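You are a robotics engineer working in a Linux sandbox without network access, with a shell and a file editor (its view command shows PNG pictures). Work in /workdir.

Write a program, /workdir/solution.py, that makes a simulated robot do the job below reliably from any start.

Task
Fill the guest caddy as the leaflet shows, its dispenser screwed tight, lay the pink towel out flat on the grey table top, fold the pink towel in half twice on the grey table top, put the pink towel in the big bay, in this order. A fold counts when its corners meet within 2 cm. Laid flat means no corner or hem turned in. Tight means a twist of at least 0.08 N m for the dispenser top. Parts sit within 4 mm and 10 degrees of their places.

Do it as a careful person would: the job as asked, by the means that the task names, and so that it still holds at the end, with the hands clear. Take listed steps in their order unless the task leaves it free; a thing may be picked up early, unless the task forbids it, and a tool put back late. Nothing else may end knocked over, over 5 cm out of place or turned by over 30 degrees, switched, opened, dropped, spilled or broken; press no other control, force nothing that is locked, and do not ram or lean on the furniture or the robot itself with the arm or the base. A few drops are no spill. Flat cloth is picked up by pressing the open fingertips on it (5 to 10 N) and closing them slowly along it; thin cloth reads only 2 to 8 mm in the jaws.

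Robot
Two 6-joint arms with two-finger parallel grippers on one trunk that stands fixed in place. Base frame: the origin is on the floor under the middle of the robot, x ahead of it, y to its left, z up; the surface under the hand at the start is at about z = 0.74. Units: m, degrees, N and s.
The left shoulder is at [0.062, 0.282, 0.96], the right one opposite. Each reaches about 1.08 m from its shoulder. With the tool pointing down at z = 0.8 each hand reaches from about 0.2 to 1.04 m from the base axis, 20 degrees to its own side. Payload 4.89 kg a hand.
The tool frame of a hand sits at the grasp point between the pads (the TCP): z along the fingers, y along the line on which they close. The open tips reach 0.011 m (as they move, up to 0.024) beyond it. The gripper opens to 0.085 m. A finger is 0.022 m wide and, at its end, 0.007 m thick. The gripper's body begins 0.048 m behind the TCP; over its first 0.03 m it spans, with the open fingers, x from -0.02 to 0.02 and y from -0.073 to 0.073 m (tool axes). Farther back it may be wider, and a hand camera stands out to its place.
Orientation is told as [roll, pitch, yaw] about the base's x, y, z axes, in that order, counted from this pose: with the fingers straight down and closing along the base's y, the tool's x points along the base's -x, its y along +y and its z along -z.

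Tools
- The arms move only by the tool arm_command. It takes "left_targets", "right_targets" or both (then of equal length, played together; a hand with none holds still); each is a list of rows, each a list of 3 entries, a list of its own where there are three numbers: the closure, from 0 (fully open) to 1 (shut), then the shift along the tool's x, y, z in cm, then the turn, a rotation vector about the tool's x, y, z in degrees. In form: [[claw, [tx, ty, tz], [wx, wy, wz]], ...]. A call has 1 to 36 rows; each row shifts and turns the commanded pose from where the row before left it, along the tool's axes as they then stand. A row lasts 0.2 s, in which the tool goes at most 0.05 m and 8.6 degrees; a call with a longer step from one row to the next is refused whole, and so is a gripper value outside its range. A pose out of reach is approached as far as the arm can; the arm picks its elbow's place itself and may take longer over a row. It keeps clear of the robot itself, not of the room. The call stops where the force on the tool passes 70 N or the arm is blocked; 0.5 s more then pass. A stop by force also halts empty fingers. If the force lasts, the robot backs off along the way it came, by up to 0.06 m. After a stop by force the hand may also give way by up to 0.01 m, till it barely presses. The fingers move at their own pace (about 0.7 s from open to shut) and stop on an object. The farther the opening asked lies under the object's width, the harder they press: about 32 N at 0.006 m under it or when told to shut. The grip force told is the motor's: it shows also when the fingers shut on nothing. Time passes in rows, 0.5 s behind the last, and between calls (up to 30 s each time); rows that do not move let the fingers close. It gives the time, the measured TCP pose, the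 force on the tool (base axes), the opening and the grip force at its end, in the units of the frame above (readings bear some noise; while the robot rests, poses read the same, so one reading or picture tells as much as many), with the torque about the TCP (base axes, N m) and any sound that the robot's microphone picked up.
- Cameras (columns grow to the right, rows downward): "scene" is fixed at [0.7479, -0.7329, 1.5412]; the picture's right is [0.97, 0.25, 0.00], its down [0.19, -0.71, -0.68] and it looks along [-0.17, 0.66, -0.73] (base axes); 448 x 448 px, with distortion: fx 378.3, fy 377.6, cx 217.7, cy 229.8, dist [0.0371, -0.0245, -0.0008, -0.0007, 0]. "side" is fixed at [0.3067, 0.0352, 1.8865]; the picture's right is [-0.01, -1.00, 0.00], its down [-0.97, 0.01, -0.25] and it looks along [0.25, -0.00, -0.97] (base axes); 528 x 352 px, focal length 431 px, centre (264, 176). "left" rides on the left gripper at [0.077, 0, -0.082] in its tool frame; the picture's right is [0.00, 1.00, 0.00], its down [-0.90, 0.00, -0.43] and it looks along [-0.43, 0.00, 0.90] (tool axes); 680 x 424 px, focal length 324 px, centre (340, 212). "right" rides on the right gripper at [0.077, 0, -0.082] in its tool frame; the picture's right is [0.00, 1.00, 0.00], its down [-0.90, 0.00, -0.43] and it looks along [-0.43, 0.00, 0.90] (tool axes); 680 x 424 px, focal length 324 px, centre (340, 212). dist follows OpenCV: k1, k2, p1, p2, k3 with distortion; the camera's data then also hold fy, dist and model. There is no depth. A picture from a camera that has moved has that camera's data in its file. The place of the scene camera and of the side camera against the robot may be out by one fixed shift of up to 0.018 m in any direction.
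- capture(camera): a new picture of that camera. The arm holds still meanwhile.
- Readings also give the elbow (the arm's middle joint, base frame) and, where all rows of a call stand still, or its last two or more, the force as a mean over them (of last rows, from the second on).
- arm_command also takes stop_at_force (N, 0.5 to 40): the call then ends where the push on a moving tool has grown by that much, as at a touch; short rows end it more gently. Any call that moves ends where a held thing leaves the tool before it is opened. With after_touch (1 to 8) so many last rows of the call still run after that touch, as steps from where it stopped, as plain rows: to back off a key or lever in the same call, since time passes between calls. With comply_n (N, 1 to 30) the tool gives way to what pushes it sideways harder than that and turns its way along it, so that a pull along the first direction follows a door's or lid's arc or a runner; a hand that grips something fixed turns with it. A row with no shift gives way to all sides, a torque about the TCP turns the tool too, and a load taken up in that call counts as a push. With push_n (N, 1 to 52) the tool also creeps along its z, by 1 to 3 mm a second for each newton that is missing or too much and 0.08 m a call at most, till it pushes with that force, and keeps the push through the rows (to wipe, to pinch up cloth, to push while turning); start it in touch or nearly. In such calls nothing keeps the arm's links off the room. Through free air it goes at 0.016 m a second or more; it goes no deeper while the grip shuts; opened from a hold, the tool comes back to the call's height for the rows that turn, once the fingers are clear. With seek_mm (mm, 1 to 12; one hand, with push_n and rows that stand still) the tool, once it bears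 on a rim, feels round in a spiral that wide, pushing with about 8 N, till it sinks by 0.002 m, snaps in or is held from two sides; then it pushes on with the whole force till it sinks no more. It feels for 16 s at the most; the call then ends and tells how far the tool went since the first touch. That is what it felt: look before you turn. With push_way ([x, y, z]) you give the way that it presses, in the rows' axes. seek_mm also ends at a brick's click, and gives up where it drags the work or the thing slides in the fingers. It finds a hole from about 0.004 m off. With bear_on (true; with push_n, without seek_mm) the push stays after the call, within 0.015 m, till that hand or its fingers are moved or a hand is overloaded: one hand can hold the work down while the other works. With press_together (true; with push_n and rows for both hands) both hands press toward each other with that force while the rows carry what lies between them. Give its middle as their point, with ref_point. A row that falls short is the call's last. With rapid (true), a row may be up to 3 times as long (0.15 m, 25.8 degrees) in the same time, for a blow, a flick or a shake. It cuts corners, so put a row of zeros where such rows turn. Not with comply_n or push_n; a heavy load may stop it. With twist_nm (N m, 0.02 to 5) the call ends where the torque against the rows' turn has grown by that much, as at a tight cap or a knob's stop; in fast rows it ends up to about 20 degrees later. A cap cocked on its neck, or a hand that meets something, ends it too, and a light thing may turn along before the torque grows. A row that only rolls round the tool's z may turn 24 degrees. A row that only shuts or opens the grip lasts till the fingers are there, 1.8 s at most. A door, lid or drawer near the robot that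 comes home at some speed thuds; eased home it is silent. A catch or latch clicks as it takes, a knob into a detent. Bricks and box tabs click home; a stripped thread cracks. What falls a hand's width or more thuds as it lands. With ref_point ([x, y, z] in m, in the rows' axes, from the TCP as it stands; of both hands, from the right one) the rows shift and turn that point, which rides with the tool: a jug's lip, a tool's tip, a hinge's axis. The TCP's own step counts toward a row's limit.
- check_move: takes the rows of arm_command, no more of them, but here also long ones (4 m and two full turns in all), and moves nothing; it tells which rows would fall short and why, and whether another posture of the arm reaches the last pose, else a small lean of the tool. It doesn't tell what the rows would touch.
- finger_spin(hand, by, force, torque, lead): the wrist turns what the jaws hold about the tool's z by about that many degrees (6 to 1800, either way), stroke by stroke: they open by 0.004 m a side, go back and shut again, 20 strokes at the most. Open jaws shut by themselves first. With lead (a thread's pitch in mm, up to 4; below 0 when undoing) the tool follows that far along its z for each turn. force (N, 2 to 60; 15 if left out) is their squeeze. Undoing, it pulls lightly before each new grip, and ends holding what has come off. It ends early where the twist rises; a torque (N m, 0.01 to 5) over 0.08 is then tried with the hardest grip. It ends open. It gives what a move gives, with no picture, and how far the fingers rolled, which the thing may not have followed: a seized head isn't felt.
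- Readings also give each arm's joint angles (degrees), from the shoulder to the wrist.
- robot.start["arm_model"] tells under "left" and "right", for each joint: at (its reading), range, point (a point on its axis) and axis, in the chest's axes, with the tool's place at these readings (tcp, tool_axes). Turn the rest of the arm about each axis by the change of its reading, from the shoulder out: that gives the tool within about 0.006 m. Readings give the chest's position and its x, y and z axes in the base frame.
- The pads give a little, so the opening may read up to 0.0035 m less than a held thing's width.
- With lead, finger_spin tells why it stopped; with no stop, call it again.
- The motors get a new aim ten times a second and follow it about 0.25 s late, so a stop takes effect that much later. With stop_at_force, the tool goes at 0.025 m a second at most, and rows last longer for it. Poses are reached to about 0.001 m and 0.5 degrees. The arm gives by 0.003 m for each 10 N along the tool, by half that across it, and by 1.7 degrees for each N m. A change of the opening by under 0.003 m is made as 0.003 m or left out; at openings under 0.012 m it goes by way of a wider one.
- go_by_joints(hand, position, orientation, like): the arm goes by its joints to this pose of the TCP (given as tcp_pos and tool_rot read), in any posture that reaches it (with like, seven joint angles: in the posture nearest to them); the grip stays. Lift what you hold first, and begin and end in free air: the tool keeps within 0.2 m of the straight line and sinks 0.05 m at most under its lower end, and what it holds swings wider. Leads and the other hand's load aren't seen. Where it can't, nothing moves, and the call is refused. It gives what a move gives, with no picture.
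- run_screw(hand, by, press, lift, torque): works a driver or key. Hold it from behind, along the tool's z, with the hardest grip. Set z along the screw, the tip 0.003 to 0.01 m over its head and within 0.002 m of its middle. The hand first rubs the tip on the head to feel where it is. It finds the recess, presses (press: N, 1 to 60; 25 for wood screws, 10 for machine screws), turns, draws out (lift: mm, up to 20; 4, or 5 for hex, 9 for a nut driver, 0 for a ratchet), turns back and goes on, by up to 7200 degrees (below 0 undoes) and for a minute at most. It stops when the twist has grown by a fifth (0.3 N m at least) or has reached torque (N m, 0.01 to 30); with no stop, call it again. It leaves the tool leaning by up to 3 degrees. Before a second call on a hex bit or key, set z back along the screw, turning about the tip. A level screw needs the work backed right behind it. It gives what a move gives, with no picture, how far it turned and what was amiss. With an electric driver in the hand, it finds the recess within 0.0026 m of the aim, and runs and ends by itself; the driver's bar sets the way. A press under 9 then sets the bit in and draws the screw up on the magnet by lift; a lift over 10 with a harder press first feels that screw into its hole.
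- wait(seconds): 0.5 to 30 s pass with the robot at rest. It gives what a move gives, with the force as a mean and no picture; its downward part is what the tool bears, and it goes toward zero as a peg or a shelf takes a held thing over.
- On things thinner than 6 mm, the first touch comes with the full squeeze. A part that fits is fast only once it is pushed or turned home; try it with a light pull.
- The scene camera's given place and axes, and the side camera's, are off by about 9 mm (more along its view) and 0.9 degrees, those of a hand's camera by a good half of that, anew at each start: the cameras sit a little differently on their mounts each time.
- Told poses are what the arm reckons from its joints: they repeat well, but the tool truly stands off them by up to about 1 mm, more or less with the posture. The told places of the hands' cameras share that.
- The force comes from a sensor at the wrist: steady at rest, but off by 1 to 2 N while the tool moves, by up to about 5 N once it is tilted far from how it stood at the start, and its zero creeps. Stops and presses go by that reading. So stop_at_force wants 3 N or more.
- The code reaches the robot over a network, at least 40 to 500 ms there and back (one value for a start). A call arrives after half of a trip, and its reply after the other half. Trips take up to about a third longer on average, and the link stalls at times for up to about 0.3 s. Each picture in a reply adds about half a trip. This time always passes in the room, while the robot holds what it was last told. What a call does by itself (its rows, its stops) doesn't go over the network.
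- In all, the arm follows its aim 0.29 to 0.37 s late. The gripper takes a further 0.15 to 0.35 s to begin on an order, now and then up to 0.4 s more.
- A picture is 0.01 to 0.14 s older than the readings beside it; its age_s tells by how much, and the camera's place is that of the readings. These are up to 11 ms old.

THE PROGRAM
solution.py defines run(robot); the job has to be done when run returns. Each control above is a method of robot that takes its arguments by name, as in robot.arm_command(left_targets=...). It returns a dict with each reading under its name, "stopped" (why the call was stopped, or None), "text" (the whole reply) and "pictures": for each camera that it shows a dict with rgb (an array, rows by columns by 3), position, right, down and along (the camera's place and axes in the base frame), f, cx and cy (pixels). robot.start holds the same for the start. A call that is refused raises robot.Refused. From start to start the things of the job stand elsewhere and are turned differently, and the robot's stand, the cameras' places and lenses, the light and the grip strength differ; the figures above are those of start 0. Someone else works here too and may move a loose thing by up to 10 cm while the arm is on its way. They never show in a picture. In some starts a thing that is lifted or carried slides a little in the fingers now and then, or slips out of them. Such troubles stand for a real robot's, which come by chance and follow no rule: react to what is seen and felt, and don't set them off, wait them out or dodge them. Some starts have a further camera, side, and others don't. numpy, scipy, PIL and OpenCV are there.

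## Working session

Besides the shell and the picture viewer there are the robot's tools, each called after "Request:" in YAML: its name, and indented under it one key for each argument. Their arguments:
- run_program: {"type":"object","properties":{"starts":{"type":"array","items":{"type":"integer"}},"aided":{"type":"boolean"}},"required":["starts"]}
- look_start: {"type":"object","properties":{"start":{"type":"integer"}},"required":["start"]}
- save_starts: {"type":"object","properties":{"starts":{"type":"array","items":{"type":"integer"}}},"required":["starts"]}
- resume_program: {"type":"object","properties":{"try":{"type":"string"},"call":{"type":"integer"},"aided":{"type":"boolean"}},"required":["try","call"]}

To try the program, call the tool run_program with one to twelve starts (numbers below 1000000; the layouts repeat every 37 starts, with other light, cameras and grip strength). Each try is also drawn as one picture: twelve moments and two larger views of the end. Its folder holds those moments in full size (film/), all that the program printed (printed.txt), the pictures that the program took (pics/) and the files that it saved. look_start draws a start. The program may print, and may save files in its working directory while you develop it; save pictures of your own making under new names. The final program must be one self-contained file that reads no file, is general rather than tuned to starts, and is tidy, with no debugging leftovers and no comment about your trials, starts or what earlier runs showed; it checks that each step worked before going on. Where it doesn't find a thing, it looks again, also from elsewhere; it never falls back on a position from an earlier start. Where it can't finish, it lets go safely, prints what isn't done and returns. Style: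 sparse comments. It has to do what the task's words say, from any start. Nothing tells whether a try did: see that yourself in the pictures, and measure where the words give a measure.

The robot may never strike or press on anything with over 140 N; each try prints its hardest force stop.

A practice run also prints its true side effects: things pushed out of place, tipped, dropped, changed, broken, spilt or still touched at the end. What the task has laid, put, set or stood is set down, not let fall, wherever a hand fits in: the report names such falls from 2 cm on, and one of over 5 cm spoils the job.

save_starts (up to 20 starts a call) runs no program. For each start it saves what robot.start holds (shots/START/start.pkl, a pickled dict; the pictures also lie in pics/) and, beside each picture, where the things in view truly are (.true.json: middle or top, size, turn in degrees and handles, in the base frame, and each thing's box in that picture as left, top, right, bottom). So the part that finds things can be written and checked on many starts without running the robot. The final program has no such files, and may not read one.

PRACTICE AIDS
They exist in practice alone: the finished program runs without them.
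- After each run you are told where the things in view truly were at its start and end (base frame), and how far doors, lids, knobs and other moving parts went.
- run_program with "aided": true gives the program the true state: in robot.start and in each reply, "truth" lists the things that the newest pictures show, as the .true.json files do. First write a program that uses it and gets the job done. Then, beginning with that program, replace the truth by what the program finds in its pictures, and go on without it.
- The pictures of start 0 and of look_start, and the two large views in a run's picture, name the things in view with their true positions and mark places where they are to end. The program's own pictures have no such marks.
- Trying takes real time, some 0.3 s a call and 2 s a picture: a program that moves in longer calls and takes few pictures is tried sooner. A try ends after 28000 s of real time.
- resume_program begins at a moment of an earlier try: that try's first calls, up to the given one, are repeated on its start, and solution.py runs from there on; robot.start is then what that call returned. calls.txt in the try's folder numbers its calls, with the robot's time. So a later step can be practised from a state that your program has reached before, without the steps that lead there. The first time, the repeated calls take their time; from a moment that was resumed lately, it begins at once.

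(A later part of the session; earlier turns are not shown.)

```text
truly, at the end (base frame, m): square dispenser bottle middle [0.589, 0.311, 0.791], turned -3.0 degrees; round guest jar middle [0.509, 0.311, 0.776], turned 123.0 degrees; wooden jar lid middle [0.51, 0.311, 0.813], turned -18.0 degrees; oblong soap holder middle [0.419, 0.311, 0.757], turned 89.0 degrees; yellow guest soap middle [0.421, 0.311, 0.765], turned 89.0 degrees; dispenser top middle [0.595, 0.305, 0.817], turned 40.0 degrees; pink towel middle [0.488, 0.195, 0.76], its own corners [[0.583, 0.123, 0.762], [0.586, 0.126, 0.755], [0.583, 0.134, 0.749], [0.59, 0.131, 0.767]], 24% lying open; grey table top top [0.695, -0.1, 0.74], turned -90.0 degrees; big bay top [0.495, 0.17, 0.746], turned -90.0 degrees; guest set board middle [0.494, -0.482, 0.782], turned -91.0 degrees; guest caddy middle [0.495, 0.214, 0.755], turned -90.0 degrees; blue t-shirt middle [0.683, -0.705, 0.772], its own corners (two of the hem, then the upper outer ends) [[0.604, -0.71, 0.741], [0.676, -0.702, 0.741], [0.733, -0.804, 0.741], [0.628, -0.629, 0.741]], the middle of its top edge [0.767, -0.728, 0.745], 21% lying open
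   87 s  bottle: in place
  213 s  pump: in place
  261 s  jar: in place
  307 s  lid: in place
  357 s  holder: in place
  404 s  soap: in place
  503 s  towel: flat
  568 s  towel: a layer is not in the jaws
  634 s  towel: folded twice, its corners 45 mm apart
  739 s  towel: flat
  812 s  towel: a layer is not in the jaws
  876 s  towel: folded twice, its corners 38 mm apart
  980 s  towel: flat
 1048 s  towel: a layer is not in the jaws
 1115 s  towel: folded twice, its corners 36 mm apart
 1221 s  towel: flat
 1282 s  towel: a layer is not in the jaws
 1314 s  towel: a layer is not in the jaws
 1328 s  towel: the first fold does not lie well
 1386 s  towel: what is held is no corner
 1430 s  towel: what is held is no corner
 1606 s  towel: flat
 1678 s  towel: a layer is not in the jaws
 1741 s  towel: folded twice, its corners 34 mm apart
 1846 s  towel: flat
 1942 s  towel: folded twice, its corners 29 mm apart
 1987 s  towel: folded twice, its corners 19 mm apart
 2042 s  towel: in the bay, its corners 14 mm apart

start 1429: the program ran to its end; ended at 878 s after 374 calls; force stops 0; side effects: none; picture: runs/038_start1429/film.png
truly, at the start (base frame, m): square dispenser bottle middle [0.584, -0.479, 0.794], turned 2.0 degrees; round guest jar middle [0.465, -0.433, 0.779], turned 174.0 degrees; wooden jar lid middle [0.479, -0.342, 0.763], turned -105.0 degrees; oblong soap holder middle [0.334, -0.38, 0.76], turned 10.0 degrees; yellow guest soap middle [0.349, -0.537, 0.755], turned -96.0 degrees; dispenser top middle [0.559, -0.278, 0.751], turned 48.0 degrees; pink towel middle [0.463, -0.168, 0.759], its own corners [[0.512, -0.281, 0.745], [0.586, -0.153, 0.743], [0.563, -0.027, 0.745], [0.471, -0.252, 0.798]], 32% lying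 open; grey table top top [0.645, -0.05, 0.74], turned -90.0 degrees; big bay top [0.445, 0.186, 0.746], turned -90.0 degrees; caddy leaflet middle [0.768, -0.001, 0.873], turned -78.0 degrees; guest set board middle [0.445, -0.4, 0.782], turned -90.0 degrees; guest caddy middle [0.445, 0.23, 0.755], turned -90.0 degrees; blue t-shirt middle [0.633, -0.656, 0.772], its own corners (two of the hem, then the upper outer ends) [[0.554, -0.66, 0.741], [0.626, -0.652, 0.741], [0.682, -0.754, 0.741], [0.578, -0.579, 0.741]], the middle of its top edge [0.717, -0.679, 0.745], 21% lying open
truly, at the end (base frame, m): square dispenser bottle middle [0.539, 0.363, 0.791], turned 1.0 degrees; round guest jar middle [0.459, 0.361, 0.776], turned 172.0 degrees; wooden jar lid middle [0.459, 0.362, 0.813], turned -110.0 degrees; oblong soap holder middle [0.368, 0.361, 0.757], turned 90.0 degrees; yellow guest soap middle [0.368, 0.362, 0.765], turned -90.0 degrees; dispenser top middle [0.531, 0.363, 0.817], turned -87.0 degrees; pink towel middle [0.44, 0.246, 0.761], its own corners [[0.535, 0.172, 0.749], [0.54, 0.193, 0.75], [0.542, 0.208, 0.749], [0.543, 0.178, 0.763]], 24% lying open; grey table top top [0.645, -0.05, 0.74], turned -90.0 degrees; big bay top [0.445, 0.221, 0.746], turned -90.0 degrees; guest set board middle [0.446, -0.431, 0.782], turned -89.0 degrees; guest caddy middle [0.445, 0.265, 0.755], turned -90.0 degrees; blue t-shirt middle [0.633, -0.656, 0.772], its own corners (two of the hem, then the upper outer ends) [[0.554, -0.66, 0.741], [0.626, -0.652, 0.741], [0.682, -0.754, 0.741], [0.578, -0.579, 0.741]], the middle of its top edge [0.717, -0.679, 0.745], 21% lying open
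   79 s  bottle: in place
  202 s  pump: in place
  244 s  jar: in place
  284 s  lid: in place
  328 s  holder: in place
  361 s  soap: it has shifted in the fingers
  392 s  soap: in place
  474 s  towel: flat
  537 s  towel: a layer is not in the jaws
  589 s  towel: folded twice, its corners 47 mm apart
  687 s  towel: flat
  778 s  towel: folded twice, its corners 32 mm apart
  820 s  towel: folded twice, its corners 16 mm apart
  872 s  towel: in the bay, its corners 8 mm apart

start 1469: the program ran to its end; ended at 2819 s after 1079 calls; force stops 1, the hardest at 70 N; side effects: none; picture: runs/038_start1469/film.png
truly, at the start (base frame, m): square dispenser bottle middle [0.329, -0.481, 0.794], turned 95.0 degrees; round guest jar middle [0.45, -0.495, 0.779], turned 90.0 degrees; wooden jar lid middle [0.464, -0.409, 0.763], turned -39.0 degrees; oblong soap holder middle [0.407, -0.654, 0.751], turned 2.0 degrees; yellow guest soap middle [0.583, -0.377, 0.764], turned -152.0 degrees; dispenser top middle [0.597, -0.57, 0.756], turned -4.0 degrees; pink towel middle [0.416, -0.178, 0.761], its own corners [[0.434, -0.3, 0.746], [0.493, -0.201, 0.75], [0.553, -0.082, 0.743], [0.395, -0.265, 0.799]], 30% lying open; grey table top top [0.645, -0.1, 0.74], turned -90.0 degrees; big bay top [0.445, 0.136, 0.746], turned -90.0 degrees; blue t-shirt middle [0.633, -0.706, 0.772], its own corners (two of the hem, then the upper outer ends) [[0.554, -0.71, 0.741], [0.626, -0.702, 0.741], [0.682, -0.804, 0.741], [0.578, -0.629, 0.741]], the middle of its top edge [0.717, -0.729, 0.745], 21% lying open; guest set board middle [0.445, -0.45, 0.782], turned -90.0 degrees; guest caddy middle [0.445, 0.18, 0.755], turned -90.0 degrees
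truly, at the end (base frame, m): square dispenser bottle middle [0.54, 0.312, 0.791], turned 88.0 degrees; round guest jar middle [0.46, 0.311, 0.776], turned 89.0 degrees; wooden jar lid middle [0.46, 0.312, 0.813], turned -46.0 degrees; oblong soap holder middle [0.369, 0.312, 0.757], turned 90.0 degrees; yellow guest soap middle [0.37, 0.312, 0.765], turned -91.0 degrees; dispenser top middle [0.54, 0.304, 0.817], turned -2.0 degrees; pink towel middle [0.443, 0.189, 0.759], its own corners [[0.538, 0.116, 0.761], [0.54, 0.127, 0.755], [0.545, 0.132, 0.749], [0.539, 0.127, 0.771]], 25% lying open; grey table top top [0.645, -0.1, 0.74], turned -90.0 degrees; big bay top [0.445, 0.17, 0.746], turned -90.0 degrees; guest set board middle [0.445, -0.48, 0.782], turned -90.0 degrees; guest caddy middle [0.445, 0.214, 0.755], turned -90.0 degrees; blue t-shirt middle [0.633, -0.706, 0.772], its own corners (two of the hem, then the upper outer ends) [[0.554, -0.71, 0.741], [0.626, -0.702, 0.741], [0.682, -0.804, 0.741], [0.578, -0.629, 0.741]], the middle of its top edge [0.717, -0.729, 0.745], 21% lying open
   80 s  bottle: in place
  101 s  pump: it slipped from the fingers
  231 s  pump: in place
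  273 s  jar: in place
  314 s  lid: in place
  357 s  holder: in place
  373 s  soap: it has shifted in the fingers
  428 s  soap: it has shifted in the fingers
  462 s  soap: in place
  581 s  towel: flat
  664 s  towel: folded twice, its corners 5 mm apart
  708 s  towel: folded twice, its corners 4 mm apart
  758 s  towel: in the bay, its corners 38 mm apart
  809 s  towel: what is held is no corner
  924 s  towel: flat
 1011 s  towel: folded twice, its corners 34 mm apart
 1052 s  towel: folded twice, its corners 26 mm apart
 1095 s  towel: folded twice, its corners 10 mm apart
 1148 s  towel: in the bay, its corners 44 mm apart
 1266 s  towel: the towel was lost or caught (stopped in row 5 (left hand): the held thing left the tool; the commanded pose is now the measured one)
 1399 s  towel: flat
 1483 s  towel: folded twice, its corners 15 mm apart
 1525 s  towel: folded twice, its corners 28 mm apart
 1566 s  towel: folded twice, its corners 17 mm apart
 1618 s  towel: in the bay, its corners 35 mm apart
 1756 s  towel: flat
 1818 s  towel: a layer is not in the jaws
 1875 s  towel: folded twice, its corners 28 mm apart
 1916 s  towel: folded twice, its corners 20 mm apart
 1958 s  towel: folded twice, its corners 19 mm apart
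 2006 s  towel: in the bay, its corners 27 mm apart
 2170 s  towel: flat
 2240 s  towel: a layer is not in the jaws
 2269 s  towel: a layer is not in the jaws
 2282 s  towel: the first fold does not lie well
 2352 s  towel: what is held is no corner
 2393 s  towel: what is held is no corner
 2433 s  towel: what is held is no corner
 2474 s  towel: what is held is no corner
 2515 s  towel: what is held is no corner
 2632 s  towel: flat
 2720 s  towel: folded twice, its corners 31 mm apart
 2763 s  towel: folded twice, its corners 12 mm apart
 2813 s  towel: in the bay, its corners 17 mm apart

start 1509: the program ran to its end; ended at 1964 s after 790 calls; force stops 0; side effects: none; picture: runs/038_start1509/film.png
truly, at the start (base frame, m): square dispenser bottle middle [0.653, -0.286, 0.785], turned 169.0 degrees; round guest jar middle [0.5, -0.495, 0.779], turned 90.0 degrees; wooden jar lid middle [0.505, -0.405, 0.763], turned 90.0 degrees; oblong soap holder middle [0.379, -0.552, 0.758], turned 161.0 degrees; yellow guest soap middle [0.339, -0.372, 0.764], turned 165.0 degrees; dispenser top middle [0.658, -0.483, 0.763], turned -22.0 degrees; pink towel middle [0.548, -0.201, 0.759], its own corners [[0.581, -0.326, 0.745], [0.667, -0.208, 0.743], [0.663, -0.066, 0.743], [0.541, -0.286, 0.793]], 33% lying open; grey table top top [0.695, -0.1, 0.74], turned -90.0 degrees; big bay top [0.495, 0.136, 0.746], turned -90.0 degrees; guest caddy middle [0.495, 0.18, 0.755], turned -90.0 degrees; caddy leaflet middle [0.841, -0.067, 0.873], turned -89.0 degrees; guest set board middle [0.495, -0.45, 0.782], turned -90.0 degrees
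truly, at the end (base frame, m): square dispenser bottle middle [0.592, 0.311, 0.791], turned -91.0 degrees; round guest jar middle [0.512, 0.31, 0.776], turned 90.0 degrees; wooden jar lid middle [0.512, 0.31, 0.813], turned 86.0 degrees; oblong soap holder middle [0.421, 0.311, 0.757], turned 90.0 degrees; yellow guest soap middle [0.423, 0.311, 0.765], turned 90.0 degrees; dispenser top middle [0.584, 0.311, 0.817], turned -88.0 degrees; pink towel middle [0.493, 0.195, 0.761], its own corners [[0.59, 0.135, 0.749], [0.591, 0.115, 0.766], [0.589, 0.121, 0.757], [0.58, 0.132, 0.754]], 25% lying open; grey table top top [0.695, -0.1, 0.74], turned -90.0 degrees; big bay top [0.498, 0.169, 0.746], turned -90.0 degrees; guest set board middle [0.495, -0.48, 0.782], turned -90.0 degrees; guest caddy middle [0.498, 0.213, 0.755], turned -90.0 degrees; blue t-shirt middle [0.683, -0.706, 0.772], its own corners (two of the hem, then the upper outer ends) [[0.604, -0.71, 0.741], [0.676, -0.702, 0.741], [0.732, -0.804, 0.741], [0.628, -0.629, 0.741]], the middle of its top edge [0.767, -0.729, 0.745], 21% lying open
  101 s  bottle: it does not go into its place
  135 s  bottle: in place
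  256 s  pump: in place
  298 s  jar: in place
  338 s  lid: in place
  379 s  holder: in place
  422 s  soap: in place
  608 s  towel: flat
  671 s  towel: a layer is not in the jaws
  728 s  towel: folded twice, its corners 35 mm apart
  846 s  towel: the cloth could not be pinched
  942 s  towel: flat
 1028 s  towel: folded twice, its corners 26 mm apart
 1072 s  towel: folded twice, its corners 29 mm apart
 1156 s  towel: what is held is no corner
 1196 s  towel: what is held is no corner
 1236 s  towel: what is held is no corner
 1276 s  towel: what is held is no corner
 1317 s  towel: what is held is no corner
 1415 s  towel: flat
 1480 s  towel: a layer is not in the jaws
 1515 s  towel: a layer is not in the jaws
 1525 s  towel: the first fold does not lie well
 1578 s  towel: what is held is no corner
 1618 s  towel: what is held is no corner
 1732 s  towel: flat
 1824 s  towel: folded twice, its corners 35 mm apart
 1867 s  towel: folded twice, its corners 23 mm apart
 1909 s  towel: folded twice, its corners 12 mm apart
 1958 s  towel: in the bay, its corners 7 mm apart

start 1549: the program ran to its end; ended at 3102 s after 1199 calls; force stops 0; side effects: none; picture: runs/038_start1549/film.png
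truly, at the start (base frame, m): square dispenser bottle middle [0.369, -0.36, 0.794], turned 96.0 degrees; round guest jar middle [0.48, -0.485, 0.779], turned 85.0 degrees; wooden jar lid middle [0.516, -0.386, 0.763], turned -130.0 degrees; oblong soap holder middle [0.37, -0.474, 0.76], turned -95.0 degrees; yellow guest soap middle [0.658, -0.351, 0.761], turned -71.0 degrees; dispenser top middle [0.376, -0.553, 0.762], turned 162.0 degrees; pink towel middle [0.446, -0.168, 0.759], its own corners [[0.488, -0.284, 0.745], [0.531, -0.18, 0.749], [0.551, -0.028, 0.746], [0.45, -0.251, 0.799]], 31% lying open; grey table top top [0.695, -0.1, 0.74], turned -90.0 degrees; big bay top [0.495, 0.136, 0.746], turned -90.0 degrees; guest caddy middle [0.495, 0.18, 0.755], turned -90.0 degrees; guest set board middle [0.479, -0.44, 0.782], turned -95.0 degrees; caddy leaflet middle [0.85, -0.062, 0.873], turned -87.0 degrees
truly, at the end (base frame, m): square dispenser bottle middle [0.59, 0.312, 0.791], turned 180.0 degrees; round guest jar middle [0.512, 0.311, 0.776], turned -119.0 degrees; wooden jar lid middle [0.512, 0.311, 0.813], turned -130.0 degrees; oblong soap holder middle [0.42, 0.313, 0.757], turned -90.0 degrees; yellow guest soap middle [0.42, 0.314, 0.765], turned -90.0 degrees; dispenser top middle [0.595, 0.318, 0.817], turned 141.0 degrees; pink towel middle [0.498, 0.2, 0.763], its own corners [[0.591, 0.128, 0.754], [0.591, 0.137, 0.749], [0.613, 0.184, 0.749], [0.593, 0.132, 0.764]], 26% lying open; grey table top top [0.695, -0.1, 0.74], turned -90.0 degrees; big bay top [0.497, 0.171, 0.746], turned -90.0 degrees; guest set board middle [0.486, -0.479, 0.782], turned -90.0 degrees; guest caddy middle [0.497, 0.215, 0.755], turned -90.0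 degrees; blue t-shirt middle [0.683, -0.706, 0.772], its own corners (two of the hem, then the upper outer ends) [[0.604, -0.71, 0.741], [0.676, -0.702, 0.741], [0.732, -0.804, 0.741], [0.628, -0.629, 0.741]], the middle of its top edge [0.767, -0.729, 0.745], 21% lying open
  105 s  bottle: it does not go into its place
  148 s  bottle: in place
  300 s  pump: in place
  304 s  jar: it is no longer there
  327 s  jar: it slipped from the fingers
  388 s  jar: in place
  430 s  lid: in place
  462 s  holder: it has shifted in the fingers
  492 s  holder: in place
  526 s  soap: it has shifted in the fingers
  586 s  soap: in place
  766 s  towel: flat
  858 s  towel: folded twice, its corners 27 mm apart
  900 s  towel: folded twice, its corners 32 mm apart
  943 s  towel: folded twice, its corners 38 mm apart
  987 s  towel: folded twice, its corners 45 mm apart
 1022 s  towel: the second fold does not lie well
 1170 s  towel: flat
 1261 s  towel: folded twice, its corners 11 mm apart
 1304 s  towel: folded twice, its corners 30 mm apart
 1339 s  towel: the second fold does not lie well
 1440 s  towel: flat
 1506 s  towel: a layer is not in the jaws
 1561 s  towel: folded twice, its corners 44 mm apart
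 1676 s  towel: what is held is no corner
 1717 s  towel: what is held is no corner
 1834 s  towel: flat
 1926 s  towel: folded twice, its corners 32 mm apart
 1969 s  towel: folded twice, its corners 14 mm apart
 2018 s  towel: in the bay, its corners 32 mm apart
 2118 s  towel: flat
 2184 s  towel: a layer is not in the jaws
 2241 s  towel: the second fold does not lie well
 2372 s  towel: flat
 2437 s  towel: a layer is not in the jaws
 2462 s  towel: a layer is not in the jaws
 2475 s  towel: the first fold does not lie well
 2606 s  towel: flat
 2668 s  towel: a layer is not in the jaws
 2720 s  towel: folded twice, its corners 35 mm apart
 2875 s  towel: flat
 2960 s  towel: folded twice, its corners 38 mm apart
 3002 s  towel: folded twice, its corners 41 mm apart
 3046 s  towel: folded twice, its corners 50 mm apart
 3096 s  towel: in the bay, its corners 59 mm apart
Stopped: the towel is not folded well and in the bay. Not done: lay out, fold and stow the towel.
```

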